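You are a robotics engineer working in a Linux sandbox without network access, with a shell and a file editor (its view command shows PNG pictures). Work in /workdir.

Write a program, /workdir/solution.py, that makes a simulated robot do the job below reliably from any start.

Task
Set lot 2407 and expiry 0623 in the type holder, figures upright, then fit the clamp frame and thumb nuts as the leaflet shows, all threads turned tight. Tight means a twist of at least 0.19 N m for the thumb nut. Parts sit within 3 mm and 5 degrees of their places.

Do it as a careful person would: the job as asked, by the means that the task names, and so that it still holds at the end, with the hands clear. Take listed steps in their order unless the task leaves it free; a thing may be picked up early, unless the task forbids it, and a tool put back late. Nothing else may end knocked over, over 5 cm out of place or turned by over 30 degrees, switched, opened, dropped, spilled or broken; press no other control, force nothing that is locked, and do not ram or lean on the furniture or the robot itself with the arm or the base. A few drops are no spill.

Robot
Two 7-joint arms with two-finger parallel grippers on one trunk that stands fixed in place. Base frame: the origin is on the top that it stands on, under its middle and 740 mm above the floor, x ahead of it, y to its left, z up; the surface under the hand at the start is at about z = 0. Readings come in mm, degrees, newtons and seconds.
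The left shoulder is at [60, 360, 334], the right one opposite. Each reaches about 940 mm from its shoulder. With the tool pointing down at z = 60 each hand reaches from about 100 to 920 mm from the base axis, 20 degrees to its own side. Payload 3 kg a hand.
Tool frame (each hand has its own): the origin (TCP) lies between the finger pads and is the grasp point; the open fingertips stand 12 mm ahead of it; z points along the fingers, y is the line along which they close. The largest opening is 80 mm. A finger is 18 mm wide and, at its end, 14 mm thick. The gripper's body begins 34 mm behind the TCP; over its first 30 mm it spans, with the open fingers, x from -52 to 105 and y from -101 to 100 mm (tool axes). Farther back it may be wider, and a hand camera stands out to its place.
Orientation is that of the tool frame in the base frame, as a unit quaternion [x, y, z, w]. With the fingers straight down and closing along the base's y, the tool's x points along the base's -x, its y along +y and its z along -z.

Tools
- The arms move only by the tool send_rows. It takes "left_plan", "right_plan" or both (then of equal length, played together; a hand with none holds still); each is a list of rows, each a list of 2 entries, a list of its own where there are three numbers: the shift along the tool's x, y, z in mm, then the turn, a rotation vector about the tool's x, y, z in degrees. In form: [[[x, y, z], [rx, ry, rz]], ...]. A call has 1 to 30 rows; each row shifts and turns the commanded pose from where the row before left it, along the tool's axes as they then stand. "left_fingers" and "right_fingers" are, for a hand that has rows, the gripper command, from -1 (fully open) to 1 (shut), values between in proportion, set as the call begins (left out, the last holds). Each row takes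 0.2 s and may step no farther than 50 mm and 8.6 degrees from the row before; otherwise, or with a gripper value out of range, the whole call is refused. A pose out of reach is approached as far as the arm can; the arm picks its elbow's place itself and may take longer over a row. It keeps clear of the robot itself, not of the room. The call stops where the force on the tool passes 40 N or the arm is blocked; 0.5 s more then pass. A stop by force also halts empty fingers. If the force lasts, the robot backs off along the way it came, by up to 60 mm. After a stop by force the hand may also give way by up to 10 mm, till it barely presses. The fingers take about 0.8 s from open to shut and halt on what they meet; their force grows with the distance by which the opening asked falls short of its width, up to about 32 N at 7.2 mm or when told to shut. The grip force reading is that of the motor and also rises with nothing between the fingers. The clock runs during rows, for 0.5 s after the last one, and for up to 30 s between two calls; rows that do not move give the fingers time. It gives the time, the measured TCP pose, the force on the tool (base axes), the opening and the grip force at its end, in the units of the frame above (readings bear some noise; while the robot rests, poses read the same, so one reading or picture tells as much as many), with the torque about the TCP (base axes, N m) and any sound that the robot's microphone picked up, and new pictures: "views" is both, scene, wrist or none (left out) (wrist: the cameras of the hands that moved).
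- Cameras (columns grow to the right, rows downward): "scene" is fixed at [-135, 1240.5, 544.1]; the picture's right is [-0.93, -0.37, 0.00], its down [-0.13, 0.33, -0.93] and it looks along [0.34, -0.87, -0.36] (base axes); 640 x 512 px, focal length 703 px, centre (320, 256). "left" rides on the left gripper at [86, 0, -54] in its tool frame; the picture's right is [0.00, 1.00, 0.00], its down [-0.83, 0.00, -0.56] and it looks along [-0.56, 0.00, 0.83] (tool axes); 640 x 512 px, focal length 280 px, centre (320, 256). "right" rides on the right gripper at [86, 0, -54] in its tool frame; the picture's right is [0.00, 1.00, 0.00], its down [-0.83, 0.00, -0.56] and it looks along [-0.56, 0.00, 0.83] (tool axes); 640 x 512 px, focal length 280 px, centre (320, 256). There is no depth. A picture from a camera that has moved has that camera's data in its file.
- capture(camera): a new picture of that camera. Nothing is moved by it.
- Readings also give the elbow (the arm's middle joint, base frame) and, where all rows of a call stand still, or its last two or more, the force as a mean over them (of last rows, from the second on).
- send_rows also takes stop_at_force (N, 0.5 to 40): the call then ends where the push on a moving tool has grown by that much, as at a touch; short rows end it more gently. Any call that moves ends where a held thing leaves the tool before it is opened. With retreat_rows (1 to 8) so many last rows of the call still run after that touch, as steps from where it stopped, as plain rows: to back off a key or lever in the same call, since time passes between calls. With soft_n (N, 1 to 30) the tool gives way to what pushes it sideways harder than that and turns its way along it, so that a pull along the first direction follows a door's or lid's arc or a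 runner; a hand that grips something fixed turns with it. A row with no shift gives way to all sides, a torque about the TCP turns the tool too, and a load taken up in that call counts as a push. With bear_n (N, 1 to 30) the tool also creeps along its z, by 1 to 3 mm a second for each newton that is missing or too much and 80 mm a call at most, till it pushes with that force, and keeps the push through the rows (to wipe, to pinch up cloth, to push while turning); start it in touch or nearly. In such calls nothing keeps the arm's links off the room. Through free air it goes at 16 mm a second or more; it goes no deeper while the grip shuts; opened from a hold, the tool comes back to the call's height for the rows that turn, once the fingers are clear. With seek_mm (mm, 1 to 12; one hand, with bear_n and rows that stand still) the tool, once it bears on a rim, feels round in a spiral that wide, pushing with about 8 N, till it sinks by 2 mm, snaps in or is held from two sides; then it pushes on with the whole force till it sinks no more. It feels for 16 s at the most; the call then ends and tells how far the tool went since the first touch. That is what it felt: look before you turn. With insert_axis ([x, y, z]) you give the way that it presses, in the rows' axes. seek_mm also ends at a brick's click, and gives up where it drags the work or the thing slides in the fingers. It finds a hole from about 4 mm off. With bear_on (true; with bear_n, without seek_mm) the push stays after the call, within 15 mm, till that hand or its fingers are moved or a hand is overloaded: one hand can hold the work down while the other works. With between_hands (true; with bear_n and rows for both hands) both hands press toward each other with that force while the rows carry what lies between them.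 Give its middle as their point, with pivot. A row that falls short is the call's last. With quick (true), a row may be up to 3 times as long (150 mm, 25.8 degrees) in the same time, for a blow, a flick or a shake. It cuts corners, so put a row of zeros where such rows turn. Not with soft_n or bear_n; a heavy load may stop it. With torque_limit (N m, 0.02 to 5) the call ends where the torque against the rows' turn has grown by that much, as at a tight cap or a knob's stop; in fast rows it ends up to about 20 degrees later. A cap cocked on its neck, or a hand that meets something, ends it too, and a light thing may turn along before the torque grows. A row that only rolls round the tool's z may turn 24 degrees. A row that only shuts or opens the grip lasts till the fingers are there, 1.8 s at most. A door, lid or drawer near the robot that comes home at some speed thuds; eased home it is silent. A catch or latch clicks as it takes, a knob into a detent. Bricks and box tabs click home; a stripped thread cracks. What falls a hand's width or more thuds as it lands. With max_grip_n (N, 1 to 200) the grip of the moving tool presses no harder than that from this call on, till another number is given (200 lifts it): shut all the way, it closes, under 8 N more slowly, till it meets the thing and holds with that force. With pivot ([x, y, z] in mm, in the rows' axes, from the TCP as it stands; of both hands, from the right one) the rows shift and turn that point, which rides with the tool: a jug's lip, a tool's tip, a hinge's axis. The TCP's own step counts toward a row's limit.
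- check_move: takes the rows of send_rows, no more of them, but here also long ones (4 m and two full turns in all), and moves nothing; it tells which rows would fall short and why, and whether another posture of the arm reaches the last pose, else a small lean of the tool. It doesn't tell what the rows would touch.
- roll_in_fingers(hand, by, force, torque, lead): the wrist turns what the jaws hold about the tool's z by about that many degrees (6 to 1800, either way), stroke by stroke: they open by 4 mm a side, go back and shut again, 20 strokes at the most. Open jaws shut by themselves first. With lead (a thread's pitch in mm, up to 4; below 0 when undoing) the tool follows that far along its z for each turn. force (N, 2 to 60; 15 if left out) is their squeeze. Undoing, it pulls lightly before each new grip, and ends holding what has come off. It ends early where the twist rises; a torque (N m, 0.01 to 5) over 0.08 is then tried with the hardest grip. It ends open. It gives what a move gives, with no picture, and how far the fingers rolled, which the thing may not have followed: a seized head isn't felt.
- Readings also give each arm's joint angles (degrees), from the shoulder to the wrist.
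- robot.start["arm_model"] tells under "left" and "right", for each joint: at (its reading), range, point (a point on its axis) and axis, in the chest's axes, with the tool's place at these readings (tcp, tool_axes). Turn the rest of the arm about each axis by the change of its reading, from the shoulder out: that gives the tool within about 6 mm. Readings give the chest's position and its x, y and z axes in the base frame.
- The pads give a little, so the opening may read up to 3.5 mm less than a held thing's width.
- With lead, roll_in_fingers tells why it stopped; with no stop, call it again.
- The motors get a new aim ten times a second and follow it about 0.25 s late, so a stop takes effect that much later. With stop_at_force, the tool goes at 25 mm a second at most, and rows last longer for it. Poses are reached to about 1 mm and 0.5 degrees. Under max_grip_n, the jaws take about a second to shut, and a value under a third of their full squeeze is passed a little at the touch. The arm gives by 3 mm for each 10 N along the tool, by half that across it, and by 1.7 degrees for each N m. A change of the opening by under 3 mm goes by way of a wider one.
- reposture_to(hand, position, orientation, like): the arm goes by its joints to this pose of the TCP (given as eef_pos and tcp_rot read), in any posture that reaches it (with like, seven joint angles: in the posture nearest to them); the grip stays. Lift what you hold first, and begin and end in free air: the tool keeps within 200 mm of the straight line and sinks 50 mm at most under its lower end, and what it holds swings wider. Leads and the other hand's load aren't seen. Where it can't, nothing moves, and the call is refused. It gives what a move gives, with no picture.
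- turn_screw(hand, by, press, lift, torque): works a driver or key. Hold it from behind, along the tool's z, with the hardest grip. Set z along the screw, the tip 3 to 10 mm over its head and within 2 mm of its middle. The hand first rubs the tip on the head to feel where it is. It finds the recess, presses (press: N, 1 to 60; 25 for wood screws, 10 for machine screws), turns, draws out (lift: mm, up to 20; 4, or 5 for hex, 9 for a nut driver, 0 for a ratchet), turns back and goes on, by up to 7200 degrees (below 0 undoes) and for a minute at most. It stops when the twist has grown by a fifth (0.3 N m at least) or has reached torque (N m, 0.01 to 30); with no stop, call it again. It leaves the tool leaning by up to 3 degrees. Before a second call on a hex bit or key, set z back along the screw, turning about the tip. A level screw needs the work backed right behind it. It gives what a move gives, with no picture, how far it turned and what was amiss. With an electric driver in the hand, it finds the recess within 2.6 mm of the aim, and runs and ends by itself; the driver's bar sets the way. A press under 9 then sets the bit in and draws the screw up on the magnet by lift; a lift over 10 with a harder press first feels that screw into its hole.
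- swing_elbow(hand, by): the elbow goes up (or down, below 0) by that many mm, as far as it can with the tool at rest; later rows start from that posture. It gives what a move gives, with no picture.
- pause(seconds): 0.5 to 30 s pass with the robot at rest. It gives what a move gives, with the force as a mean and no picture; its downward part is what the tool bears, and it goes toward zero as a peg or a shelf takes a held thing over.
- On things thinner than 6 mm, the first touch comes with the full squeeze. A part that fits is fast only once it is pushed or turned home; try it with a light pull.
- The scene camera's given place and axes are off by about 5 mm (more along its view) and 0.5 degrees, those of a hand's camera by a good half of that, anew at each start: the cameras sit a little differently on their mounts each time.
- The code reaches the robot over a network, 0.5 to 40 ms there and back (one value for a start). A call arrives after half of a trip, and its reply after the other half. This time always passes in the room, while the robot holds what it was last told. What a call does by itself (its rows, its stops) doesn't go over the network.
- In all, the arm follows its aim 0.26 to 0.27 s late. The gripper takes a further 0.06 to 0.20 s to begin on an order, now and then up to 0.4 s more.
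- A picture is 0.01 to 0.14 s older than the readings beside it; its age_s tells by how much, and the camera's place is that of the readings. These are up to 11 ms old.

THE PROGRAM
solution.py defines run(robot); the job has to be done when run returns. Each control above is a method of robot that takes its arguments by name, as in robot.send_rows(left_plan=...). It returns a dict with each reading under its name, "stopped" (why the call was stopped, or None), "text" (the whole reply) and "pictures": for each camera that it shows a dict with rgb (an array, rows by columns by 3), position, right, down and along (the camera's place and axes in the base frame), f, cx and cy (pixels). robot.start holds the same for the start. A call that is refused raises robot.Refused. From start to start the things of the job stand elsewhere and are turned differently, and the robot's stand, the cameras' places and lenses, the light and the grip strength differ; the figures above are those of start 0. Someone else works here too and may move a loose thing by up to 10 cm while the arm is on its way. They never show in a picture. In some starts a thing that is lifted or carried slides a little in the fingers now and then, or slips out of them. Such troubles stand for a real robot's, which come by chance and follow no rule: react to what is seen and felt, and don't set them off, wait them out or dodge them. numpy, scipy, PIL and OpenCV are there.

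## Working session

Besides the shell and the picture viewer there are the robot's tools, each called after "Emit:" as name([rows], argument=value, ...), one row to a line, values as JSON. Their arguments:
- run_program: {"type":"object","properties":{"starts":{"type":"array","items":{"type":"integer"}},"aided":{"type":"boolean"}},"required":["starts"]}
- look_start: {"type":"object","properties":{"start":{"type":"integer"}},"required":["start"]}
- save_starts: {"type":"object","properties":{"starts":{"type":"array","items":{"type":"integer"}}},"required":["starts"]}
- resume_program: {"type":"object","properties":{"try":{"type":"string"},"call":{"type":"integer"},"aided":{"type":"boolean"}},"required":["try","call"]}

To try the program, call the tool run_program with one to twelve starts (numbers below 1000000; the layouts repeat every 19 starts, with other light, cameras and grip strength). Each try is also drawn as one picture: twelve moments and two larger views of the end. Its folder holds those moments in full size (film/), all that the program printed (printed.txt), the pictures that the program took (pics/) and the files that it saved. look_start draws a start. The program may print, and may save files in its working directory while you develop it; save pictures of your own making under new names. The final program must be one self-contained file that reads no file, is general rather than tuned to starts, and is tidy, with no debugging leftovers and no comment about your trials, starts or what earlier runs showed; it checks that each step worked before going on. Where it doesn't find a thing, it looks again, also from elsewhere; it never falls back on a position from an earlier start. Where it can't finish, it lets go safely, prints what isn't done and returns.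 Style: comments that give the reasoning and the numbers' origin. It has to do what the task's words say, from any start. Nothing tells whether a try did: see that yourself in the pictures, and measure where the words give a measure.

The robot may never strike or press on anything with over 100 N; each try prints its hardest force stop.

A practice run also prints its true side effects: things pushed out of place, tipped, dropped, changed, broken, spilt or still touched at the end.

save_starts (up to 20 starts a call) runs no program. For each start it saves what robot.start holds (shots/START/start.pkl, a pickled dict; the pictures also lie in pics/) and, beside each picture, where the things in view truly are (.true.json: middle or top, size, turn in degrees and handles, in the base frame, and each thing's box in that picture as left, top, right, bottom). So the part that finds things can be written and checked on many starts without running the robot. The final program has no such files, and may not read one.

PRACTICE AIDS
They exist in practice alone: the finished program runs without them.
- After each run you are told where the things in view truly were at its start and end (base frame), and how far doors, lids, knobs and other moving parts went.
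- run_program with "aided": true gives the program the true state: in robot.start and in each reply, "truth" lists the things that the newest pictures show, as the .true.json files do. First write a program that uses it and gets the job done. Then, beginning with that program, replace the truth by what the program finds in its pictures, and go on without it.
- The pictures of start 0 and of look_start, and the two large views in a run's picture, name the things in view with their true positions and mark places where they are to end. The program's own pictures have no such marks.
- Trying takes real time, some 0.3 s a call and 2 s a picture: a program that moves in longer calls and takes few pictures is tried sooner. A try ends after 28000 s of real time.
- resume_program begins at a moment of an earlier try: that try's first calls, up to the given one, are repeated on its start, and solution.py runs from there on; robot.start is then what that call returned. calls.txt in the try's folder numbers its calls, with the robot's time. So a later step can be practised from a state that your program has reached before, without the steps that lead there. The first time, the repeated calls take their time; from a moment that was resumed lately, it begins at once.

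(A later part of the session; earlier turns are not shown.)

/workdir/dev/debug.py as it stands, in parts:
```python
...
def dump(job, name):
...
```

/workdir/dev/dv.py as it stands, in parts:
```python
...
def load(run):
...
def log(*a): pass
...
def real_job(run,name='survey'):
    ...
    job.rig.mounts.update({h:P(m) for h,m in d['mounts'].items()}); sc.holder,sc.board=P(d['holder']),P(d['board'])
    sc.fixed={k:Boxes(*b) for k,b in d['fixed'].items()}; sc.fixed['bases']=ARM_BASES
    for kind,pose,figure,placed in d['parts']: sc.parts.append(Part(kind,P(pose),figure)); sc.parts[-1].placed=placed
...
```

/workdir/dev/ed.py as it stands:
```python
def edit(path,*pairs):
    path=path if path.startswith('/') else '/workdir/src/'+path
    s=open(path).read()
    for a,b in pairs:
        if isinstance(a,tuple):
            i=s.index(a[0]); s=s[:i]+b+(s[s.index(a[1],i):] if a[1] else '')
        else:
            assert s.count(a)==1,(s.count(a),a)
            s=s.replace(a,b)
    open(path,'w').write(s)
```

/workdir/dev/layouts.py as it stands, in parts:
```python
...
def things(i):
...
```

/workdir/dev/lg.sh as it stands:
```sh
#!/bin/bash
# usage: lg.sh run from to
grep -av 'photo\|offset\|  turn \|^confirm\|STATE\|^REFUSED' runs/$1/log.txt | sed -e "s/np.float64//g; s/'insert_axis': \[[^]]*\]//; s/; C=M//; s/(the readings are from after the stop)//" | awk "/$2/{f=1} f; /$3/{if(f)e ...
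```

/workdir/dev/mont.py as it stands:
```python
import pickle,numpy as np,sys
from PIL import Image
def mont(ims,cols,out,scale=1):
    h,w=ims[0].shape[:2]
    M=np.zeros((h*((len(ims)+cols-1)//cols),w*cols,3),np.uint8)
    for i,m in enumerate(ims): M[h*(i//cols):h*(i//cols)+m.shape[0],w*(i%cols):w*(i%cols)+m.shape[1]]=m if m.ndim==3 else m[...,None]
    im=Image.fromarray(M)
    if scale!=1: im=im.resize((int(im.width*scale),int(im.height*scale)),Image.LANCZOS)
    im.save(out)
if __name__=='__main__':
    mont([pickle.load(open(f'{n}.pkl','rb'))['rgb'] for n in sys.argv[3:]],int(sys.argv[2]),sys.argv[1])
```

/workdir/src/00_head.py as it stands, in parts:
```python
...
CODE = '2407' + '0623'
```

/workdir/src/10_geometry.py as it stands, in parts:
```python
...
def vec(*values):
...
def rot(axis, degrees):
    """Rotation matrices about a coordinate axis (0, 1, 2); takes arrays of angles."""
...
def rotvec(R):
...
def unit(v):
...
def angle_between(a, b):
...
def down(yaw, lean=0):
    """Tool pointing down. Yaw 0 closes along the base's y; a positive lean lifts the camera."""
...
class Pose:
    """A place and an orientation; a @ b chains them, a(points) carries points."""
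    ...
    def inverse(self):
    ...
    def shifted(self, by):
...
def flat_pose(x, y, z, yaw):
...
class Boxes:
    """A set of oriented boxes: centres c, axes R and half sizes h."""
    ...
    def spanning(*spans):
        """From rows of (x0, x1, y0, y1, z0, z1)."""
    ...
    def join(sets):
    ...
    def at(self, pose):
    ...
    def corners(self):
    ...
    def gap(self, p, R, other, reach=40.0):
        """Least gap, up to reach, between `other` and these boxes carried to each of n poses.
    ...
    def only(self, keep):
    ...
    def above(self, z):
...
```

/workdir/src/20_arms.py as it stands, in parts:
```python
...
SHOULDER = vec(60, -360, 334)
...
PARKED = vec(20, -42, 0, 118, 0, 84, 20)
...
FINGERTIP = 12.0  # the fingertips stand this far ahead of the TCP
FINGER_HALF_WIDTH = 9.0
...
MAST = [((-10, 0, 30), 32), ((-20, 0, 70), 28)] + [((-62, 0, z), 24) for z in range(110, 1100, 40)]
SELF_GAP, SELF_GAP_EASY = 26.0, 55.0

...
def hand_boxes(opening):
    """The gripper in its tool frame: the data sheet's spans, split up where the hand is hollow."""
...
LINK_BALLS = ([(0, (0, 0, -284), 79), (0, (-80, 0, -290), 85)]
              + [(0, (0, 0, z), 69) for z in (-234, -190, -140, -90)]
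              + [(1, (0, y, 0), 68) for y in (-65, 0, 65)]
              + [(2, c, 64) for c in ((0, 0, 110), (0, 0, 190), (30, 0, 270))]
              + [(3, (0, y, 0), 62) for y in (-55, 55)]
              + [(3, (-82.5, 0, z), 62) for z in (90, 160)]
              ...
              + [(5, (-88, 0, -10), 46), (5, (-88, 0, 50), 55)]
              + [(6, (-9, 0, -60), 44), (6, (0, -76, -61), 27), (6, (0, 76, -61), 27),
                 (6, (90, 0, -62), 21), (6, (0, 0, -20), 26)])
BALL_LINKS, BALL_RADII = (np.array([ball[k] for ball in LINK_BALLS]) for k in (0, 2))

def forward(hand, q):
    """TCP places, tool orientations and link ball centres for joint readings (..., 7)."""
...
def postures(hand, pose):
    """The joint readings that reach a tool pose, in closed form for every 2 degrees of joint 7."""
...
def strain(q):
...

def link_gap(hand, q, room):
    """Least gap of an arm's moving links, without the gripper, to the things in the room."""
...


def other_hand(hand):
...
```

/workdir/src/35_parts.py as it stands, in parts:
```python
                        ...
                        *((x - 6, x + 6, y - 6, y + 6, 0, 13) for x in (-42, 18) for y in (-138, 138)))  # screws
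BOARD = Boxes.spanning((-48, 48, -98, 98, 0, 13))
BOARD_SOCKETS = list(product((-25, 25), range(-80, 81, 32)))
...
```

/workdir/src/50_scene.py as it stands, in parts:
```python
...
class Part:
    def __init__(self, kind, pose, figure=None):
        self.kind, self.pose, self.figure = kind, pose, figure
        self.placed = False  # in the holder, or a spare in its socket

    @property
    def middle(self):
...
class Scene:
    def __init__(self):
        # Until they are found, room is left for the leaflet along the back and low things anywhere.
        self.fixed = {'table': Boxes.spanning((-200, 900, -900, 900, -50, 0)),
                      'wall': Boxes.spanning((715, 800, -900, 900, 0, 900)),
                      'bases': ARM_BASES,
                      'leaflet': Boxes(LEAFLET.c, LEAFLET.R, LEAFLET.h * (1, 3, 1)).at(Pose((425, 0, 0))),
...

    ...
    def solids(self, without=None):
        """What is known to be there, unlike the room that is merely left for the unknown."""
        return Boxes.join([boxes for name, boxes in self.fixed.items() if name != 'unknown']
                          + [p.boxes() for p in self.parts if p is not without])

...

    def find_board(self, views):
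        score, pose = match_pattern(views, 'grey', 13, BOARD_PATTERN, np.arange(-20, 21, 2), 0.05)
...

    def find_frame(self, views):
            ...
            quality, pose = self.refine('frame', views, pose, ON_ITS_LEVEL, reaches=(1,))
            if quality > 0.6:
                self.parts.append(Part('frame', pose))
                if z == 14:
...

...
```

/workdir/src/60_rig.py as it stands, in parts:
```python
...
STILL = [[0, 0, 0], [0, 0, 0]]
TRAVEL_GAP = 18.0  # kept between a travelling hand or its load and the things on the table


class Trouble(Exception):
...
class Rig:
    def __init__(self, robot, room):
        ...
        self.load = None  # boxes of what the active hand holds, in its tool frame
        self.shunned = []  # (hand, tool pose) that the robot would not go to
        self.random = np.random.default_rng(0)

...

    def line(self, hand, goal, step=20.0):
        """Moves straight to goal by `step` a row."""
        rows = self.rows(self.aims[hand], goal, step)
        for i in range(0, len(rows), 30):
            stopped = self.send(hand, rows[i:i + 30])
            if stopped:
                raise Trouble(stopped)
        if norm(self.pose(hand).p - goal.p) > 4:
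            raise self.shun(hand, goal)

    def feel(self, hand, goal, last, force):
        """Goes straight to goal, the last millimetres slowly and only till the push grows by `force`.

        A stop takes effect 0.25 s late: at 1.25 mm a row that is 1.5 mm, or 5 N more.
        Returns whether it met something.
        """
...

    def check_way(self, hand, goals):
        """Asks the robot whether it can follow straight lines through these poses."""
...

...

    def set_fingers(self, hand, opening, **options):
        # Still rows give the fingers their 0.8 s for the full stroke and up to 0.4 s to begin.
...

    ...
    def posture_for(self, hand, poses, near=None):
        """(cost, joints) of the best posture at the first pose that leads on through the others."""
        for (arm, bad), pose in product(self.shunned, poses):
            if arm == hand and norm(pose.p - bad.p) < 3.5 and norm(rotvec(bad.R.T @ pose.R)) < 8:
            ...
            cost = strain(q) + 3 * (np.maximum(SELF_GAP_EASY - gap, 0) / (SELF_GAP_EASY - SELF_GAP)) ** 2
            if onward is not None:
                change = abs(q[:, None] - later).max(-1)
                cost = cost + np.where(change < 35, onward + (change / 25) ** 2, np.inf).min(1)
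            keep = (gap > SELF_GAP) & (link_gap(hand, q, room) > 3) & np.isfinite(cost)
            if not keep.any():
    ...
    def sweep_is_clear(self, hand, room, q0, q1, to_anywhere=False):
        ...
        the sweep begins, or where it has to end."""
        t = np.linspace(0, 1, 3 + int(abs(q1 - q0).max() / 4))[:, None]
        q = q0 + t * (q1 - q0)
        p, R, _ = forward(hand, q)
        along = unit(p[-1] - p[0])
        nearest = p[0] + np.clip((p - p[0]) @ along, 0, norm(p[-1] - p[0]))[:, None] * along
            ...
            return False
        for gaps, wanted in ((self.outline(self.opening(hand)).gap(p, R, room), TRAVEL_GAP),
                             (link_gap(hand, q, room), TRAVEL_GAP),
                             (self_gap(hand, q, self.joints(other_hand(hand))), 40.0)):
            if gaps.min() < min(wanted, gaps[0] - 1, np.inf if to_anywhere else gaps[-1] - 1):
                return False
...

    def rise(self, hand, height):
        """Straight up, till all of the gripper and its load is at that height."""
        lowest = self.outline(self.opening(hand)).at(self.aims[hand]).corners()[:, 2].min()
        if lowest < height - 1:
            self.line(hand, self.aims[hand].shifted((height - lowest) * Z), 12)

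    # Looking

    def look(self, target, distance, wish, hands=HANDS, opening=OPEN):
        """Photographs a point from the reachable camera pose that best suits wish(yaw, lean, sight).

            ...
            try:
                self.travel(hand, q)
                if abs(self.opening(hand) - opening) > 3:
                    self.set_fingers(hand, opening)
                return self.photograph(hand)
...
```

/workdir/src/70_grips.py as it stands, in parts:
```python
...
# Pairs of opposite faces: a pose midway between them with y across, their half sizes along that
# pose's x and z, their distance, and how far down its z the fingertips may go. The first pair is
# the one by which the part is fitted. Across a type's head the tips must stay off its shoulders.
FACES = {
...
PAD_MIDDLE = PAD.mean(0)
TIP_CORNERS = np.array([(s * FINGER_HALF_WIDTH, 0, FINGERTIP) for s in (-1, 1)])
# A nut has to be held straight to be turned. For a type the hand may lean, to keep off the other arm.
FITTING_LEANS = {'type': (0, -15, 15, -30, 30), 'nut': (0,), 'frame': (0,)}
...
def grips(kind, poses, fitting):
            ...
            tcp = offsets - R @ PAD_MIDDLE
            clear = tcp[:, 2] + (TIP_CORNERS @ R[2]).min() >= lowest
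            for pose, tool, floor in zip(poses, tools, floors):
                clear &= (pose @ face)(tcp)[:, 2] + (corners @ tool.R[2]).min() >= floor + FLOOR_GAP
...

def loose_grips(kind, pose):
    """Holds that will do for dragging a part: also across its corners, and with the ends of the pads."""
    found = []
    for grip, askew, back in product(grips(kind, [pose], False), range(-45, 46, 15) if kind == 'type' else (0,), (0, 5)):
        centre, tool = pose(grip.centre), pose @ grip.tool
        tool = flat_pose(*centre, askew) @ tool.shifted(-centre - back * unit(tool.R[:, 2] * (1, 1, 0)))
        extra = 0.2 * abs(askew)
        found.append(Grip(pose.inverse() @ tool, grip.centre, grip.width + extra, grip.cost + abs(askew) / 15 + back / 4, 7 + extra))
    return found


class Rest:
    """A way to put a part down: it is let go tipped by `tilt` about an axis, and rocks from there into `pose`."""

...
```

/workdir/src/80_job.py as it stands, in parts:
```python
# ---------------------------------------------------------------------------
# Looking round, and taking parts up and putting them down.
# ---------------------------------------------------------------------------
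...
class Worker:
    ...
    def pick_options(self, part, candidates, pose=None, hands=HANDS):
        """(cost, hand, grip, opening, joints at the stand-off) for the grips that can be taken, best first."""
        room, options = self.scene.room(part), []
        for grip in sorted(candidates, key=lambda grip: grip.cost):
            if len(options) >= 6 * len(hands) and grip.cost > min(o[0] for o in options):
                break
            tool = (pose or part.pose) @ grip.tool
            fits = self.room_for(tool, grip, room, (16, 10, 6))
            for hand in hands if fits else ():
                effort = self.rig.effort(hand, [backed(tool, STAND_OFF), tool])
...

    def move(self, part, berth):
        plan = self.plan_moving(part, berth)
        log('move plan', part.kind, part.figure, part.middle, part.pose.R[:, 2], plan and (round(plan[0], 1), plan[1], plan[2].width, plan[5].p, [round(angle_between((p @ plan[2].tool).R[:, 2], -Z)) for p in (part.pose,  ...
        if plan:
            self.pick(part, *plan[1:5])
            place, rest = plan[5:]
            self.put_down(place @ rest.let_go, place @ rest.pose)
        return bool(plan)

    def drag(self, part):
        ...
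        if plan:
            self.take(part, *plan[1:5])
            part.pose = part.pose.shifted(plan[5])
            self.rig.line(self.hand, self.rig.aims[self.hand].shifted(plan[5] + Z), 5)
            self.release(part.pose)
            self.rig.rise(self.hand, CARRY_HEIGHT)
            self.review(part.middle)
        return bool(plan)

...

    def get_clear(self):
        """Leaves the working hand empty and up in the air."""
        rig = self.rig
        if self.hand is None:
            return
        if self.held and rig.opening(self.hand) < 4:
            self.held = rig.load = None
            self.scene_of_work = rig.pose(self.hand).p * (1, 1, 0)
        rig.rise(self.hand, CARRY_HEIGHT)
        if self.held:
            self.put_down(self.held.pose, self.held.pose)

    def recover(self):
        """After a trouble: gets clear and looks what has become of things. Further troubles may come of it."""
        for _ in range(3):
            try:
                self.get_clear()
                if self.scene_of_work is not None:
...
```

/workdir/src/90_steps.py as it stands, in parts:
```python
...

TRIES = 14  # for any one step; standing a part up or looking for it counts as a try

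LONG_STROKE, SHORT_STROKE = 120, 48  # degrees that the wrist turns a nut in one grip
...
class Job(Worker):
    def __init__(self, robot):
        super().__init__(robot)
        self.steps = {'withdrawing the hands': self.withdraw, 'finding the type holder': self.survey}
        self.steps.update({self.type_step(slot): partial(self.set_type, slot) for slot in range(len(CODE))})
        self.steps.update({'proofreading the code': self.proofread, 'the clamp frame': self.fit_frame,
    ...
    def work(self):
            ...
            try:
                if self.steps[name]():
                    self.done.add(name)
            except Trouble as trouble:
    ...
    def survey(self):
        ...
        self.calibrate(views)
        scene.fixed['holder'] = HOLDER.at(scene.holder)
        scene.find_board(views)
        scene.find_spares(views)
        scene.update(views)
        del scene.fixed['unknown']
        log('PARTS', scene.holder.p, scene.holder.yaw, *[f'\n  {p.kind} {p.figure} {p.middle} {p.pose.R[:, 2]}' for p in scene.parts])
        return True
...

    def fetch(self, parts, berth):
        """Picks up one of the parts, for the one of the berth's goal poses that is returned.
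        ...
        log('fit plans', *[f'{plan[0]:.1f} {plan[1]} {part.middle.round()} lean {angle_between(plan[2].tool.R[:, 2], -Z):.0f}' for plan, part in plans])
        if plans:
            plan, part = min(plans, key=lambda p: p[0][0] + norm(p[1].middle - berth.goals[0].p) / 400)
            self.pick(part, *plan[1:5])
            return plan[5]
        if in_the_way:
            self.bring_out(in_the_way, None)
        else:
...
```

```bash
cd /workdir && cat > /tmp/fitg.py <<'E'
import sys,re; sys.path.insert(0,'/workdir/dev')
from dv import *
data=[]
def track(h,q,poses):
    for P in poses:
        c=postures(h,P)
        if not len(c): return None
        q=c[(abs(c-q)**2).sum(1).argmin()]
    return q
for r in ('020_start1','021_start1'):
  for rec in pickle.load(open(f'/workdir/runs/{r}/probe.pkl','rb')):
    h,yaw,lean,a,q0,poses,text=rec[:7]
    m=re.search(r"\(row (\d+): the arm would meet the robot's body",text)
    if not m or int(m[1])<2: continue
    k=int(m[1])-1; ok,bad=Pose(*poses[k-1]),Pose(*poses[k])
    q=track(h,q0,[Pose(*p) for p in poses[:k:3]]+[ok])
    if q is None: continue
    data.append((h,yaw,lean,a,q,ok,bad))
sh=[]
for f in sorted(glob.glob('/workdir/runs/023*/log.txt')):
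    for l in open(f,errors='ignore'):
        m=re.match(r'SHUN (\w+) \[(.*?)\] (\S+) \[(.*?)\] \[(.*?)\]',l)
        if not m: continue
        h=m[1]; p,z,q0=(np.array(m[k].split(),float) for k in (2,4,5)); z=unit(z); yaw=float(m[3])
        x=rot(2,yaw)[:,0]; x=unit(x-Z*(x@z)/z[2]); P=Pose(p,np.stack([x,np.cross(z,x),z],1))
        if p[2]<90: sh.append((h,track(h,q0,[P]),P))
pickle.dump(([(h,y,l,a,q,(o.p,o.R),(b.p,b.R)) for h,y,l,a,q,o,b in data],[(h,q,(P.p,P.R)) for h,q,P in sh]),open('/tmp/halts.pkl','wb'))
print(len(data),len(sh))
import collections
G=collections.defaultdict(list)
for h,yaw,lean,a,q,ok,bad in data:
    balls=forward(h,q)[2]+(bad.p-ok.p)/2; fixed=np.vstack([forward(other_hand(h),PARKED)[2],[c for c,_ in MAST]]); fr=np.concatenate([BALL_RADII,[r for _,r in MAST]])
    mv=np.nonzero(BALL_LINKS>=2)[0]; D=norm(balls[mv,None]-fixed,axis=-1)-BALL_RADII[mv,None]-fr; i,j=np.unravel_index(D.argmin(),D.shape)
    b=LINK_BALLS[mv[i]]; G[(b[0],tuple(np.abs(b[1]).tolist())),'mast' if j>=len(BALL_RADII) else int(fixed[j][2])].append(D.min())
for k,v in sorted(G.items(),key=str): print(k,len(v),np.percentile(v,[0,25,50,75,100]).round())
E
python /tmp/fitg.py
```

```text
457 15
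((3, (0, 55, 0)), 'mast') 11 [ 6.  8. 19. 23. 26.]
((3, (82.5, 0.0, 160.0)), 'mast') 5 [-69. -59. -59. -17.   0.]
((3, (82.5, 0.0, 90.0)), 'mast') 8 [-37. -24.  -1.   7.  24.]
((4, (0, 0, 140)), 'mast') 5 [-61. -61. -53. -53.  63.]
((4, (0, 70, 80)), 'mast') 8 [-48. -15.  -5.   2.  17.]
((4, (0, 82, 0)), 'mast') 29 [-39.  -7.  10.  19.  40.]
((4, (0, 82, 0)), 194) 4 [ 3.  9. 13. 17. 25.]
((4, (0, 82, 0)), 244) 19 [ 2.  6. 15. 18. 23.]
((5, (88, 0, 10)), 'mast') 2 [22. 22. 22. 22. 22.]
((5, (88, 0, 10)), 194) 16 [ 7. 10. 13. 17. 30.]
((5, (88, 0, 10)), 334) 1 [41. 41. 41. 41. 41.]
((5, (88, 0, 50)), 'mast') 3 [25. 25. 25. 30. 36.]
((6, (0, 0, 20)), 'mast') 15 [ 5. 12. 16. 33. 45.]
((6, (0, 76, 61)), 'mast') 54 [ 6. 22. 29. 34. 42.]
((6, (0, 76, 61)), 50) 157 [17. 24. 26. 28. 43.]
((6, (9, 0, 60)), 'mast') 8 [18. 19. 23. 29. 33.]
((6, (9, 0, 60)), 50) 33 [24. 25. 26. 27. 29.]
((6, (90, 0, 62)), 'mast') 17 [ 4. 18. 22. 27. 31.]
((6, (90, 0, 62)), 100) 10 [23. 26. 29. 31. 35.]
((6, (90, 0, 62)), 144) 21 [26. 27. 29. 30. 34.]
((6, (90, 0, 62)), 50) 31 [20. 24. 27. 28. 45.]
```

```bash
cd /workdir && cat > /tmp/fith.py <<'E'
import sys,re; sys.path.insert(0,'/workdir/dev')
from dv import *
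from scipy.optimize import least_squares
data,sh=pickle.load(open('/tmp/halts.pkl','rb'))
rows=[]
for h,yaw,lean,a,q,ok,bad in data:
    ok,bad=Pose(*ok),Pose(*bad); mid=Pose((ok.p+bad.p)/2,ok.R)
    balls=forward(h,q)[2]+(bad.p-ok.p)/2; fixed=np.vstack([forward(other_hand(h),PARKED)[2],[c for c,_ in MAST]]); fr=np.concatenate([BALL_RADII,[r for _,r in MAST]])
    mv=np.nonzero((BALL_LINKS>=2)&(BALL_LINKS<=5))[0]; D=norm(balls[mv,None]-fixed,axis=-1)-BALL_RADII[mv,None]-fr
    if D.min()>36 and abs(mid.p[1])>150: rows.append((mid,80,yaw,lean,a))
for h,q,P in sh: 
    if q is not None: rows.append((Pose(*P),24,'s',0,0))
print(len(rows))
def base_pts(P,x):
    s=np.sign(P.p[1]); zs=np.arange(0,260,8.)
    r=np.interp(zs,[0,40,60,90,140,260],x[:6])
    return np.stack([60+0*zs,360*s+0*zs,zs],1),r
def gaps(x,detail=False):
    out=[]
    for P,op,*_ in rows:
        pts,r=base_pts(P,x); L=P.inverse()(pts); rr=x[6]
        B=Boxes.spanning((-x[7]+rr,x[8]-rr,-x[9]+rr,x[9]-rr,-100+rr,-x[10]-rr))
        g=[(B.distance(L)[:,0]-rr-r).min()]
        hb=hand_boxes(op); d=hb.distance(L)-r[:,None]
        g+=[d[:,1].min()+x[11],d[:,2:5].min()+x[12],d[:,5].min()+x[13],d[:,6:].min()+x[14]]
        out.append(g)
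    out=np.array(out); return out if detail else out.min(1)
x0=vec(72,72,70,68,66,66,10,32,32,101,34,10,5,10,0)
issh=np.array([r[2]=='s' for r in rows])
def res(x):
    g=gaps(x)-30; g[issh]=np.maximum(g[issh],0)*2
    return np.r_[g,(x-x0)/6]
x=least_squares(res,x0,loss='soft_l1',f_scale=2).x; print(x.round(1))
G=gaps(x,True); 
for k in range(5):
    m=(G.argmin(1)==k)&~issh
    if m.any(): print(k,m.sum(),np.percentile(G[m,k],[0,5,25,50,75,95,100]).round())
print(G[issh].min(1).round(),G[issh].argmin(1))
E
python /tmp/fith.py
```

```text
227
[ 78.6  68.3  63.7  69.6  63.6  66.    6.   20.7  21.1 102.5  38.2  26.4  -0.4  10.    6.3]
0 118 [19. 25. 28. 30. 31. 35. 45.]
1 13 [20. 23. 29. 30. 31. 34. 34.]
2 53 [22. 24. 28. 30. 32. 37. 37.]
4 28 [16. 18. 23. 28. 34. 50. 55.]
[31. 25. 26. 26. 25. 29. 30. 29. 29. 28. 28. 36. 37. 25. 26.] [1 0 0 0 0 0 0 0 0 0 0 4 4 0 0]
```

```bash
cd /workdir && python - <<'E'
import sys; sys.path.insert(0,'dev')
from ed import edit
edit('20_arms.py',("(6, (0, -76, -61), 27), (6, (0, 76, -61), 27),","(6, (0, -75, -61), 31), (6, (0, 75, -61), 31),"))
E
cat > /tmp/nut6.py <<'E'
import sys,re; sys.path.insert(0,'/workdir/dev')
from dv import *
job=real_job('023_start44','before10'); sc=job.scene; rig=job.rig
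nut=sc.loose('nut')[0]; print(nut.middle,[ (p.kind,p.placed) for p in sc.parts][-5:])
c=nut.middle*(1,1,0); room=sc.room(nut); low=np.array([forward('right',PARKED)[2][i] for i in range(6)]); lr=BALL_RADII[:6]
G=[(np.array(b[1]),b[2]) for b in LINK_BALLS if b[0]==6]+[(vec(0,0,-157),55)]
found=[]
for yaw,lean in product(range(-180,180,5),range(-60,41,5)):
    R=down(yaw,lean)
    for aside,back,tip in product((-24,-12,0,12,24),(-7,0,7),(7,10,13)):
        # pad middle over the nut's axis, lowest tip corner at 'tip'
        p=c+aside*R[:,1]+back*np.cross(R[:,1],Z)-(R@vec(0,0,7))*(1,1,0); p[2]=tip-(TIP_CORNERS@R[2]).min()
        P=Pose(p,R); B=P(np.array([g[0] for g in G])); gap=(norm(B[:,None]-low,axis=-1)-np.array([g[1] for g in G])[:,None]-lr).min()
        if gap<24: continue
        op=min(80,26+6+2*abs(aside)); hb=hand_boxes(op)
        fg=(hb.only(np.arange(12)>=6).distance(P.inverse()(low))-lr[:,None]).min()
        if hb.gap(p[None],R[None],room)[0]>1: found.append((round(gap),round(fg),yaw,lean,aside,back,tip))
print(len(found))
for tip in (7,10,13):
  for aside in (0,12,24):
    f=sorted([x for x in found if x[6]==tip and abs(x[4])==aside],key=lambda x:-min(x[0],x[1]+4))[:3]; print(tip,aside,f)
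E
python /tmp/nut6.py
```

```text
[ 127.14 -257.81   12.  ] [('type', np.True_), ('type', np.True_), ('type', np.True_), ('frame', np.True_), ('nut', np.True_)]
16
7 0 []
7 12 []
7 24 []
10 0 []
10 12 []
10 24 [(25, 42, -135, -15, -24, -7, 10)]
13 0 [(26, 28, -85, -25, 0, -7, 13), (25, 43, -115, -20, 0, -7, 13), (25, 41, -110, -20, 0, -7, 13)]
13 12 [(25, 46, -120, -20, -12, -7, 13), (24, 45, -115, -20, -12, -7, 13)]
13 24 [(29, 33, -150, -15, -24, -7, 13), (28, 36, -145, -15, -24, -7, 13), (28, 45, -125, -20, -24, -7, 13)]
```

```bash
cd /workdir && sed -i "s/'before10'/'survey'/; s/nut=sc.loose('nut')\[0\]/nut=min(sc.loose('nut'),key=lambda p:p.middle[0])/" /tmp/nut6.py && python /tmp/nut6.py; python - <<'E'
import sys; sys.path.insert(0,'/workdir/dev')
from dv import *
import cv2
ims=[]
for f in sorted(glob.glob('/workdir/runs/023_start44/film/*'))[:14]: print(f.split('/')[-1],end=' ')
E
```

```text
[ 128.07 -257.58   12.  ] [('type', False), ('type', False), ('type', False), ('nut', False), ('nut', False)]
351
7 0 []
7 12 []
7 24 [(33, 36, -150, -20, -24, -7, 7), (29, 33, -155, -20, -24, -7, 7), (28, 35, -150, -15, -24, -7, 7)]
10 0 [(39, 38, -105, -35, 0, -7, 10), (38, 36, -100, -35, 0, -7, 10), (37, 34, -95, -35, 0, -7, 10)]
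10 12 [(38, 42, -110, -35, -12, -7, 10), (38, 34, -95, -30, 12, -7, 10), (37, 38, -105, -35, -12, -7, 10)]
10 24 [(39, 48, -115, -35, -24, -7, 10), (37, 46, -110, -35, -24, -7, 10), (36, 47, -120, -30, -24, -7, 10)]
13 0 [(40, 38, -105, -35, 0, -7, 13), (39, 35, -100, -35, 0, -7, 13), (38, 33, -95, -35, 0, -7, 13)]
13 12 [(38, 41, -110, -35, -12, -7, 13), (37, 37, -105, -35, -12, -7, 13), (37, 33, -100, -40, -12, -7, 13)]
13 24 [(39, 47, -115, -35, -24, -7, 13), (37, 46, -120, -30, -24, -7, 13), (37, 45, -110, -35, -24, -7, 13)]
00_0s.png 01_43s.png 02_117s.png 03_170s.png 04_237s.png 05_388s.png 06_534s.png 07_825s.png 08_971s.png 09_1148s.png 10_1488s.png 11_1669s.png 
```

Emit:
look_start(start=44)

```text
t: 0.0
left_eef_pos: [527.7, -56.7, 328.2]
left_tcp_rot: [0.0, 1.0, 0.0, 0.0]
left_ft_force: [0.6, -0.3, 0.4]
left_wrist_torque: [0.02, 0.02, -0.06]
left_finger_gap: 80.0
left_grasp_force: 0.1
left_joint angles: [41.3, 13.8, 0.5, 101.1, -0.1, 65.2, 41.8]
left_elbow: [175.7, 256.7, 621.3]
right_eef_pos: [396.8, -448.7, 340.2]
right_tcp_rot: [0.0, 1.0, 0.0, 0.0]
right_ft_force: [0.5, 0.2, 0.8]
right_wrist_torque: [0.02, 0.04, -0.06]
right_finger_gap: 80.2
right_grasp_force: 0.1
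right_joint angles: [-14.2, -36.6, -0.5, 151.9, -0.3, 64.6, -14.4]
right_elbow: [-59.5, -331.0, 636.3]
chest position: [-0.1, -0.3, 334.1]
chest axes: [[1.0, 0.0, 0.0], [0.0, 1.0, 0.0], [0.0, 0.0, 1.0]]
pictures: runs/024_start44/pics/000_scene.png, runs/024_start44/pics/000_right.png, runs/024_start44/pics/000_left.png
```

View /workdir/runs/024_start44/pics/000_scene.png

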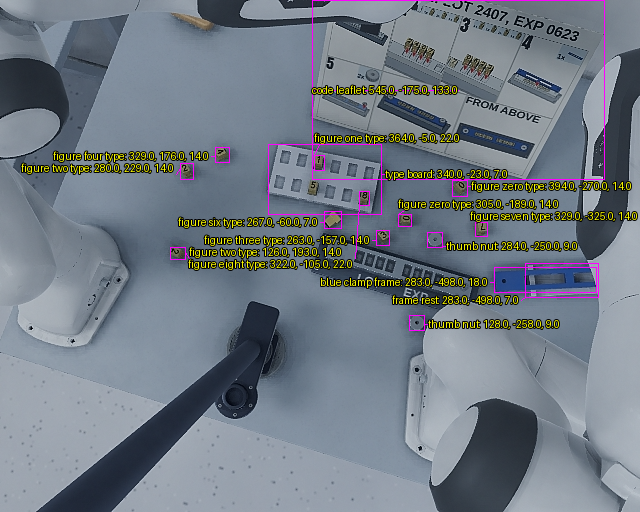

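```bash
cd /workdir && dev/lg.sh 023_start50 'figure 7 in' 'figure 0 in' 200 | head -30; dev/lg.sh 023_start49 'figure 7 in' 'figure 0 in' 200 | head -8; python - <<'E'
import sys; sys.path.insert(0,'/workdir/dev')
from dv import *
import layouts
for i in range(19):
    T=layouts.things(i); b=[t for t in T if t['name']=='type board']
    print(i,b and (b[0]['centre'][:2],b[0]['yaw']),[(t['name'],t['centre'],t['size'],t['yaw']) for t in T if not any(k in t['name'] for k in ('figure','nut','frame','leaflet','board'))])
E
```

```text
== figure 7 in pocket 4
fit plans
move plan type 7 [167.74 313.31  13.  ] [ 0. -0.  1.] ((4.8), 'right', 16.0, array([355.,  75.,   0.]), [40, 40], 0)
gripped 15.2 34.8 [-0.12 -0.84  0.49]
SHUN right [168.58 312.87 100.5 ] -33 [-0.54  0.35 -0.77] [ 33.  62.  46. 102.  -0.  24. -88.]
TROUBLE the right arm does not get there
SHUN right [168.4  313.5  100.52] -33 [-0.54  0.35 -0.77] [ 33.  62.  46. 102.  -0.  24. -88.]
TROUBLE in recovery: the right arm does not get there
SHUN right [168.4  313.6  100.52] -33 [-0.54  0.35 -0.77] [ 33.  62.  46. 102.  -0.  24. -88.]
TROUBLE in recovery: the right arm does not get there
SHUN right [168.4  313.6  100.52] -33 [-0.54  0.35 -0.77] [ 33.  62.  46. 102.  -0.  24. -88.]
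TROUBLE in recovery: the right arm does not get there
== figure 7 in pocket 4
move plan type None [306.22 140.15   6.9 ] [ 0.75  0.66 -0.  ] ((5.0), 'right', 16.0, array([355., 120.,   0.]), [25, 55], 10)
gripped 15.0 34.9 [-0.22 -0.08 -0.1 ]
in hand [0.75 0.68] [-1.24  0.    0.88] 15.0
#110 t243.7 send_rows {'stop_at_force': 3} p [357.4 115.7  28.6] F [-0.3  0.7  0.1] T [-0.01  0.04 -0.02] gap 15.0 | stopped in row 10 (right hand): the force on the tool changed by as much as was ask
== figure 7 in pocket 4
== figure 7 in pocket 4
move plan type None [355.2  181.51  11.33] [0.77 0.64 0.  ] ((4.2), 'left', 16.0, array([355.,  45.,   0.]), [30, 50], 10)
TROUBLE the type is not where it was
== figure 7 in pocket 4
move plan type None [354.7  182.47   6.9 ] [0.75 0.66 0.  ] ((4.2), 'left', 16.0, array([355.,  45.,   0.]), [30, 50], 10)
gripped 15.3 35.1 [ 1.3  -0.08 -0.29]
in hand [0.96 0.96] [-1.4   0.1   1.56] 15.3
== figure 7 in pocket 4
fit plans 1.0 left [354.  45.  13.] lean 0
gripped 15.3 35.2 [ 0.07  0.15 -0.3 ]
in hand [0.91 0.91] [-0.71  0.04  0.81] 15.3
sits type 7 0.95 [ 0.09  0.1  -0.24] [-0.17  0.23 -0.06] 0.3
== figure 7 in pocket 4
fit plans 0.7 right [406. 168.  13.] lean 0
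gripped 15.6 43.9 [-0.22 -0.67  0.  ]
in hand [0.87 0.87] [-1.29 -0.04  0.85] 15.6
SHUN right [260.05 163.43 100.5 ] -90 [-0. -0. -1.] [ 41.  27.  27. 124. -22.  33.  -6.]
TROUBLE the right arm does not get there
== figure 7 in pocket 4
fit plans 0.9 right [260. 165.  33.] lean 0
0 ([365.0, 425.0], -90.0) []
1 ([365.0, 225.0], -90.0) []
2 ([365.0, 225.0], -90.0) []
3 ([315.0, 175.0], -90.0) []
4 ([365.0, 225.0], -90.0) [('type brush', [635.0, 470.0, 17.0], [95.0, 36.0, 34.0], -100.0)]
5 ([365.0, 275.0], -90.0) []
6 ([340.0, -23.0], -85.0) [('magnifying glass', [585.0, -700.0, 9.0], [190.0, 83.0, 18.0], -70.0)]
7 ([365.0, 325.0], -90.0) []
8 ([365.0, 325.0], -90.0) []
9 ([365.0, 225.0], -90.0) []
10 ([365.0, 225.0], -90.0) [('type brush', [635.0, 470.0, 17.0], [95.0, 36.0, 34.0], -100.0)]
11 ([365.0, 425.0], -90.0) []
12 ([365.0, 325.0], -90.0) []
13 ([315.0, 275.0], -90.0) []
14 ([365.0, 225.0], -90.0) [('magnifying glass', [635.0, -550.0, 9.0], [190.0, 83.0, 18.0], -70.0)]
15 ([365.0, 325.0], -90.0) [('type brush', [635.0, 570.0, 17.0], [95.0, 36.0, 34.0], -100.0)]
16 ([365.0, 225.0], -90.0) [('magnifying glass', [635.0, -550.0, 9.0], [190.0, 83.0, 18.0], -70.0), ('type brush', [635.0, 470.0, 17.0], [95.0, 36.0, 34.0], -100.0)]
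17 [] [('type brush', [635.0, 470.0, 17.0], [95.0, 36.0, 34.0], -100.0), ('magnifying glass', [635.0, -550.0, 9.0], [190.0, 83.0, 18.0], -70.0)]
18 [] [('magnifying glass', [635.0, -600.0, 9.0], [190.0, 83.0, 18.0], -70.0)]
```

```bash
cd /workdir && python - <<'E'
import sys; sys.path.insert(0,'dev')
from ed import edit
edit('20_arms.py',
("SELF_GAP, SELF_GAP_EASY = 26.0, 55.0","SELF_GAP, SELF_GAP_SURE, SELF_GAP_EASY = 26.0, 36.0, 55.0  # between the first two, it may halt"),
("""def link_gap(""",'''def foot_gap(pose):
    """Least gap of a gripper to the arms' fixed feet; a quick first test of a tool pose."""
    gripper, foot = BALL_LINKS == 6, BALL_LINKS == 0
    balls = pose(BALL_CENTRES[gripper])
    balls[:, 1] = -abs(balls[:, 1])
    return (norm(balls[:, None] - SHOULDER - BALL_CENTRES[foot], axis=-1) - BALL_RADII[gripper, None] - BALL_RADII[foot]).min()


def link_gap('''),
("BALL_LINKS, BALL_RADII = (np.array([ball[k] for ball in LINK_BALLS]) for k in (0, 2))","BALL_LINKS, BALL_CENTRES, BALL_RADII = (np.array(column) for column in zip(*LINK_BALLS))"))
edit('60_rig.py',
("""TRAVEL_GAP = 18.0  # kept between a travelling hand or its load and the things on the table
""","""TRAVEL_GAP = 18.0  # kept between a travelling hand or its load and the things on the table
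TALL_GAP = 45.0  # from the leaflet and the wall, which the hand passes at speed
"""),
("""        self.shunned = []  # (hand, tool pose) that the robot would not go to
""","""        self.shunned = []  # (hand, tool pose, gap to the robot's body) where the robot would not go
"""),
(("    def line(","    def feel("),'''    def line(self, hand, goal, step=20.0):
        """Moves straight to goal by `step` a row. After a push the tally can be off, so a miss is made good once."""
        for _ in range(2):
            rows = self.rows(self.aims[hand], goal, step)
            for i in range(0, len(rows), 30):
                stopped = self.send(hand, rows[i:i + 30])
                if stopped:
                    raise Trouble(stopped)
            if norm(self.pose(hand).p - goal.p) < 3:
                return
            log('line missed', self.pose(hand).p - goal.p, self.reading['text'][-200:].replace('\\n', ' '))
        raise self.shun(hand, goal)

'''),
(("    def check_way(","    def set_fingers("),'''    def can_follow(self, hand, goals):
        """Asks the robot whether it can follow straight lines through these poses."""
        poses = [self.pose(hand)] + goals
        rows = [self.rows(a, b, 4000, 360)[0] for a, b in zip(poses, poses[1:])]
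        return 'fall short' not in self.robot.check_move(**{f'{hand}_plan': rows})['text']

    def check_way(self, hand, goals):
        if not self.can_follow(hand, goals):
            raise self.shun(hand, goals[-1])

    def shun(self, hand, pose):
        """Keeps later plans away from a pose, and from equally tight ones near it. Returns the trouble to raise."""
        q = postures(hand, pose)
        gap = self_gap(hand, q[abs(q - self.joints(hand)).max(1).argsort()[:1]], PARKED).min(initial=np.inf)
        self.shunned.append((hand, pose, gap if gap < SELF_GAP_SURE + 5 else 0))
        log('SHUN', hand, pose.p, round(pose.yaw), pose.R[:, 2], self.joints(hand).round(), round(gap))
        return Trouble(f'the {hand} arm does not get there')

'''),
(("        for (arm, bad), pose in product(self.shunned","            if onward is not None:"),
'''        needed = SELF_GAP
        for (arm, bad, gap), pose in product(self.shunned, poses):
            if arm == hand and norm(pose.p - bad.p) < 3.5 and norm(rotvec(bad.R.T @ pose.R)) < 8:
                return None
            if norm(pose.p - bad.p) < 15:
                needed = max(needed, gap + 1.5)
        if min(map(foot_gap, poses)) < needed:
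            return None
        room, onward, q = self.room(), None, None
        for pose in reversed(poses):
            later, q = q, postures(hand, pose)
            if not len(q):
                return None
            q = q[np.argsort(strain(q))[:90]]
            gap = self_gap(hand, q, PARKED)
            cost = strain(q) + (np.maximum(SELF_GAP_EASY - gap, 0) / 17) ** 2 + 1.5 * np.maximum(SELF_GAP_SURE - gap, 0)
'''),
("keep = (gap > SELF_GAP) & (link_gap(hand, q, room) > 3) & np.isfinite(cost)","keep = (gap > needed) & (link_gap(hand, q, room) > 8) & np.isfinite(cost)"),
(("        t = np.linspace(0, 1, 3 + int(abs(q1 - q0).max() / 4))[:, None]","        p, R, _ = forward(hand, q)\n        along"),
'''        rough = forward(hand, np.linspace(q0, q1, 7))[2]
        q = np.linspace(q0, q1, 3 + int(norm(np.diff(rough, axis=0), axis=-1).max(1).sum() / 20))  # every 20 mm
'''),
("""        for gaps, wanted in ((self.outline(self.opening(hand)).gap(p, R, room), TRAVEL_GAP),
                             (link_gap(hand, q, room), TRAVEL_GAP),
                             (self_gap(hand, q, self.joints(other_hand(hand))), 40.0)):
""","""        outline, tall = self.outline(self.opening(hand)), room.above(150)
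        for gaps, wanted in ((outline.gap(p, R, room), TRAVEL_GAP), (link_gap(hand, q, room), TRAVEL_GAP),
                             (outline.gap(p, R, tall, TALL_GAP), TALL_GAP), (link_gap(hand, q, tall), TALL_GAP),
                             (self_gap(hand, q, self.joints(other_hand(hand))), 40.0)):
"""),
(("    def rise(","    # Looking"),'''    def rise(self, hand, height):
        """Up, till all of the gripper and its load is at that height; aslant where an arm's foot is in the way."""
        start = self.aims[hand]
        lift = height - self.outline(self.opening(hand)).at(start).corners()[:, 2].min()
        if lift > 1:
            away = unit((start.p - SHOULDER * (1, -np.sign(start.p[1]), 1)) * (1, 1, 0))
            goals = [start.shifted(lift * (Z + slant * away)) for slant in (0, 0.3, 0.7)]
            self.line(hand, next((goal for goal in goals if self.can_follow(hand, [goal])), goals[0]), 12)

'''),
("""            try:
                self.travel(hand, q)
                if abs""","""            try:
                self.travel(hand, q)
                if abs"""))
edit('50_scene.py',
("""        # Until they are found, room is left for the leaflet along the back and low things anywhere.
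        self.fixed = {'table': Boxes.spanning((-200, 900, -900, 900, -50, 0)),
                      'wall': Boxes.spanning((715, 800, -900, 900, 0, 900)),
""","""        # Until they are found, room is left for the wall and the leaflet along the back, and for low things anywhere.
        self.fixed = {'table': Boxes.spanning((-200, 900, -900, 900, -50, 0)),
                      'wall': Boxes.spanning((660, 800, -900, 900, 0, 900)),
"""),
("""    def find_board(""",'''    def furnish(self):
        """The holder is screwed to the table, 455 mm from the wall. Other tools are kept in the far corners."""
        x, y = self.holder.p[:2]
        self.fixed['holder'] = HOLDER.at(self.holder)
        self.fixed['wall'] = Boxes.spanning((x + 455, 900, -900, 900, 0, 900))
        self.fixed['corners'] = Boxes.spanning((x + 310, 900, y + 480, 900, 0, 40), (x + 270, 900, -900, y - 430, 0, 22))

    def is_complete(self):
        kinds = [part.kind for part in self.loose()]
        return kinds.count('type') >= len(CODE) and kinds.count('nut') >= 2 and 'frame' in kinds

    def find_board('''),
("            if quality > 0.6:\n                self.parts.append(Part('frame', pose))","            if quality > GOOD_FIT['frame']:\n                self.parts.append(Part('frame', pose))"),
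("if name != 'unknown']","if name not in ('unknown', 'corners')]"))
edit('70_grips.py',
("""TIP_CORNERS = np.array([(s * FINGER_HALF_WIDTH, 0, FINGERTIP) for s in (-1, 1)])
""","""FINGER_EDGES = np.array([(s * FINGER_HALF_WIDTH, 0, z) for s in (-1, 1) for z in np.linspace(FINGERTIP, -16, 15)])
"""),
("""            clear = tcp[:, 2] + (TIP_CORNERS @ R[2]).min() >= lowest
""","""            edges = tcp[:, None] + FINGER_EDGES @ R.T
            clear = ((edges[..., 2] >= lowest) | (abs(edges[..., 0]) > half[0] + 3)).all(1)
"""),
("and how far down its z the fingertips may go.","and how far down its z the fingers may go."),
("Across a type's head the tips must stay off its shoulders.","Across a type's head they must stay off its shoulders."),
(("def loose_grips(","class Rest"),'''def loose_grips(kind, pose):
    """Holds that will do for dragging a part: also across its corners, higher up, and with the ends of the pads."""
    found = []
    turns = range(-45, 46, 15) if kind == 'type' else (0,)
    for grip, askew, back, up in product(grips(kind, [pose], False), turns, (0, 3, 6), (0, 3)):
        centre, tool = pose(grip.centre), pose @ grip.tool
        tool = flat_pose(*centre, askew) @ tool.shifted(up * Z - centre - back * unit(tool.R[:, 2] * (1, 1, 0)))
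        extra, cost = 0.2 * abs(askew), abs(askew) / 15 + (back / 3.5) ** 2 + up / 3
        found.append(Grip(pose.inverse() @ tool, grip.centre, grip.width + extra, grip.cost + cost, 7 + extra))
    return found


'''))
edit('80_job.py',
("""        room, options = self.scene.room(part), []
        for grip in sorted(""","""        pose, room, options = pose or part.pose, self.scene.room(part), []
        if part.kind == 'type':  # the fingers have to get past its wider foot too
            room = Boxes.join([room, TYPE.at(pose)])
        for grip in sorted("""),
("""            tool = (pose or part.pose) @ grip.tool
            fits = self.room_for(tool, grip, room, (16, 10, 6))
""","""            tool = pose @ grip.tool
            fits = foot_gap(tool) > SELF_GAP and self.room_for(tool, grip, room, (16, 10, 6))
"""),
("""            self.take(part, *plan[1:5])
            part.pose = part.pose.shifted(plan[5])
            self.rig.line(self.hand, self.rig.aims[self.hand].shifted(plan[5] + Z), 5)
            self.release(part.pose)
""","""            self.take(part, *plan[1:5])
            start = self.rig.aims[self.hand]
            try:
                self.rig.line(self.hand, start.shifted(plan[5] + Z), 5)
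            finally:
                self.release(part.pose.shifted((self.rig.pose(self.hand).p - start.p) * (1, 1, 0)))
"""),
(("    def get_clear(","    def recover("),'''    def get_clear(self):
        """Leaves the working hand empty and up in the air."""
        rig, part = self.rig, self.held
        if self.hand is None:
            return
        if part and rig.opening(self.hand) < 4:
            self.held = rig.load = None
            self.scene_of_work = rig.pose(self.hand).p * (1, 1, 0)
        rig.rise(self.hand, CARRY_HEIGHT)
        if self.held:
            rest = Rest(part.kind, resting(SHAPES[part.kind], part.pose.R, MIDDLES[part.kind]))
            spots = self.scene.free_spots(part, rig.pose(self.hand).p)
            place = self.plan_putting(part, self.hand, self.grip, rest, spots, None, np.inf)
            goal = place[1] @ rest.pose if place else part.pose
            self.put_down(goal, goal)

'''))
edit('90_steps.py',
("""        self.steps = {'withdrawing the hands': self.withdraw, 'finding the type holder': self.survey}
""","""        self.steps = {'withdrawing the hands': self.withdraw, 'finding the type holder': self.survey,
                      'laying the parts out': self.lay_out}
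"""),
("""                if self.steps[name]():
""","""                if self.held:  # looking and taking would open the fingers
                    self.get_clear()
                elif self.steps[name]():
"""),
("        scene.fixed['holder'] = HOLDER.at(scene.holder)\n","        scene.furnish()\n"),
("""        del scene.fixed['unknown']
""","""        while not scene.is_complete() and self.searches < 3:  # a part not seen is a part in the way
            self.search()
        del scene.fixed['unknown']
"""),
("""    def fetch(self""",'''    def lay_out(self):
        """Brings out the parts that the hand could not get at once the holder is full."""
        scene = self.scene
        scene.fixed['full holder'] = FULL_HOLDER.at(scene.holder)
        cornered = [part for part in scene.loose() if scene.fixed['holder'].distance(part.middle).min() < 100
                    and not self.pick_options(part, grips(part.kind, [part.pose], False)) and part.outings < 3]
        del scene.fixed['full holder']
        for part in cornered[:1]:
            log('cornered', part.kind, part.middle)
            part.outings += 1
            self.move(part, None) or self.drag(part)
        return not cornered

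    def fetch(self'''),
("""        if plans:
            plan, part = min(plans, key=lambda p: p[0][0] + norm(p[1].middle - berth.goals[0].p) / 400)
            self.pick(part, *plan[1:5])
""","""        if plans:
            plan, part = min(plans, key=lambda p: p[0][0] + norm(p[1].middle - berth.goals[0].p) / 400)
            if plan[0] > AWKWARD and not part.outings and self.move(part, berth, plan[0] - 3):
                return None
            self.pick(part, *plan[1:5])
"""),
("TRIES = 14  # for any one step; standing a part up or looking for it counts as a try\n","TRIES = 20  # for any one step; standing a part up or looking for it counts as a try\nAWKWARD = 7.0  # the cost of a plan that leaves the hand next to no room; an easy one costs 1\n"))
edit('80_job.py',
("""    def move(self, part, berth):
        plan = self.plan_moving(part, berth)""","""    def move(self, part, berth, budget=np.inf):
        plan = self.plan_moving(part, berth)"""),
("""        if plan:
            self.pick(part, *plan[1:5])
            place, rest = plan[5:]
            self.put_down(place @ rest.let_go, place @ rest.pose)
        return bool(plan)
""","""        if not plan or plan[0] > budget:
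            return False
        self.pick(part, *plan[1:5])
        place, rest = plan[5:]
        part.outings += 1
        self.put_down(place @ rest.let_go, place @ rest.pose)
        return True
"""))
edit('50_scene.py',("        self.placed = False  # in the holder, or a spare in its socket\n","        self.placed = False  # in the holder, or a spare in its socket\n        self.outings = 0  # how often it was moved only to make it easier to get at\n"))
edit('35_parts.py',("BOARD = Boxes.spanning","FULL_HOLDER = Boxes.spanning((-18, 18, -133, 133, 0, 40), (-8, 8, -80, 80, 0, 48), *((-13, 13, y - 13, y + 13, 0, 58) for y in STUDS_Y))\nBOARD = Boxes.spanning"))
E
sed -i "s/sc.fixed\['bases'\]=ARM_BASES/sc.fixed['bases']=ARM_BASES; sc.furnish()/" dev/dv.py
cat > /tmp/a.py <<'E'
import sys,time; sys.path.insert(0,'/workdir/dev')
from dv import *
for run in sys.argv[1:]:
    job=real_job(run); sc=job.scene; t=time.time()
    if run.endswith('38'): sc.holder=flat_pose(260,150,0,0); sc.furnish()
    sc.fixed['full holder']=FULL_HOLDER.at(sc.holder)
    c=[p for p in sc.loose() if sc.fixed['holder'].distance(p.middle).min()<100 and not job.pick_options(p,grips(p.kind,[p.pose],False))]
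    del sc.fixed['full holder']; print(run,f'{time.time()-t:.0f}s')
    for p in c:
        t=time.time(); m=job.plan_moving(p,None); print('  ',p.kind,p.middle,'move',m and round(m[0],1),f'{time.time()-t:.0f}s',end=' ')
        d=job.plan_dragging(p); tool=d and p.pose@d[2].tool; print('drag',d and (round(d[0],1),d[1],d[2].width,d[3],d[5],tool.p-p.middle,round(tool.yaw),round(angle_between(tool.R[:,2],-Z)),round(foot_gap(tool))),f'{time.time()-t:.0f}s',flush=True)
E
(python /tmp/a.py 023_start44 023_start38 023_start48 023_start49 > /tmp/o1 & python /tmp/a.py 023_start50 023_start51 023_start53 023_start55 022_start22 022_start37 > /tmp/o2; wait; cat /tmp/o1 /tmp/o2)
```

```text
023_start44 24s
   type [267.76 -60.13   6.9 ] move 7.0 9s drag (np.float64(6.3), 'right', 31.0, 41.0, array([-35.  ,  60.62,   0.  ]), array([-0.84,  0.54,  7.  ]), -138, 0, 179) 20s
   nut [ 128.07 -257.58   12.  ] move None 7s drag (np.float64(17.3), 'left', 26.0, 42.0, array([-35.  ,  60.62,   0.  ]), array([ 0.  ,  7.93, 18.3 ]), 90, 40, 36) 14s
023_start38 7s
   type [230.53 216.36  21.  ] move 5.5 4s drag (np.float64(9.4), 'right', 16.0, 32.0, array([-65.78, -23.94,   0.  ]), array([-0.95, -2.33, 12.5 ]), 177, 0, 68) 14s
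   type [226.64 260.37  21.  ] move None 4s drag (np.float64(17.8), 'right', 25.0, 31.0, array([-37.59,  13.68,   0.  ]), array([ 2.26,  0.02, 11.99]), 0, 5, 71) 11s
023_start48 62s
023_start49 12s
023_start50 11s
023_start51 58s
023_start53 36s
023_start55 56s
022_start22 17s
022_start37 36s
```

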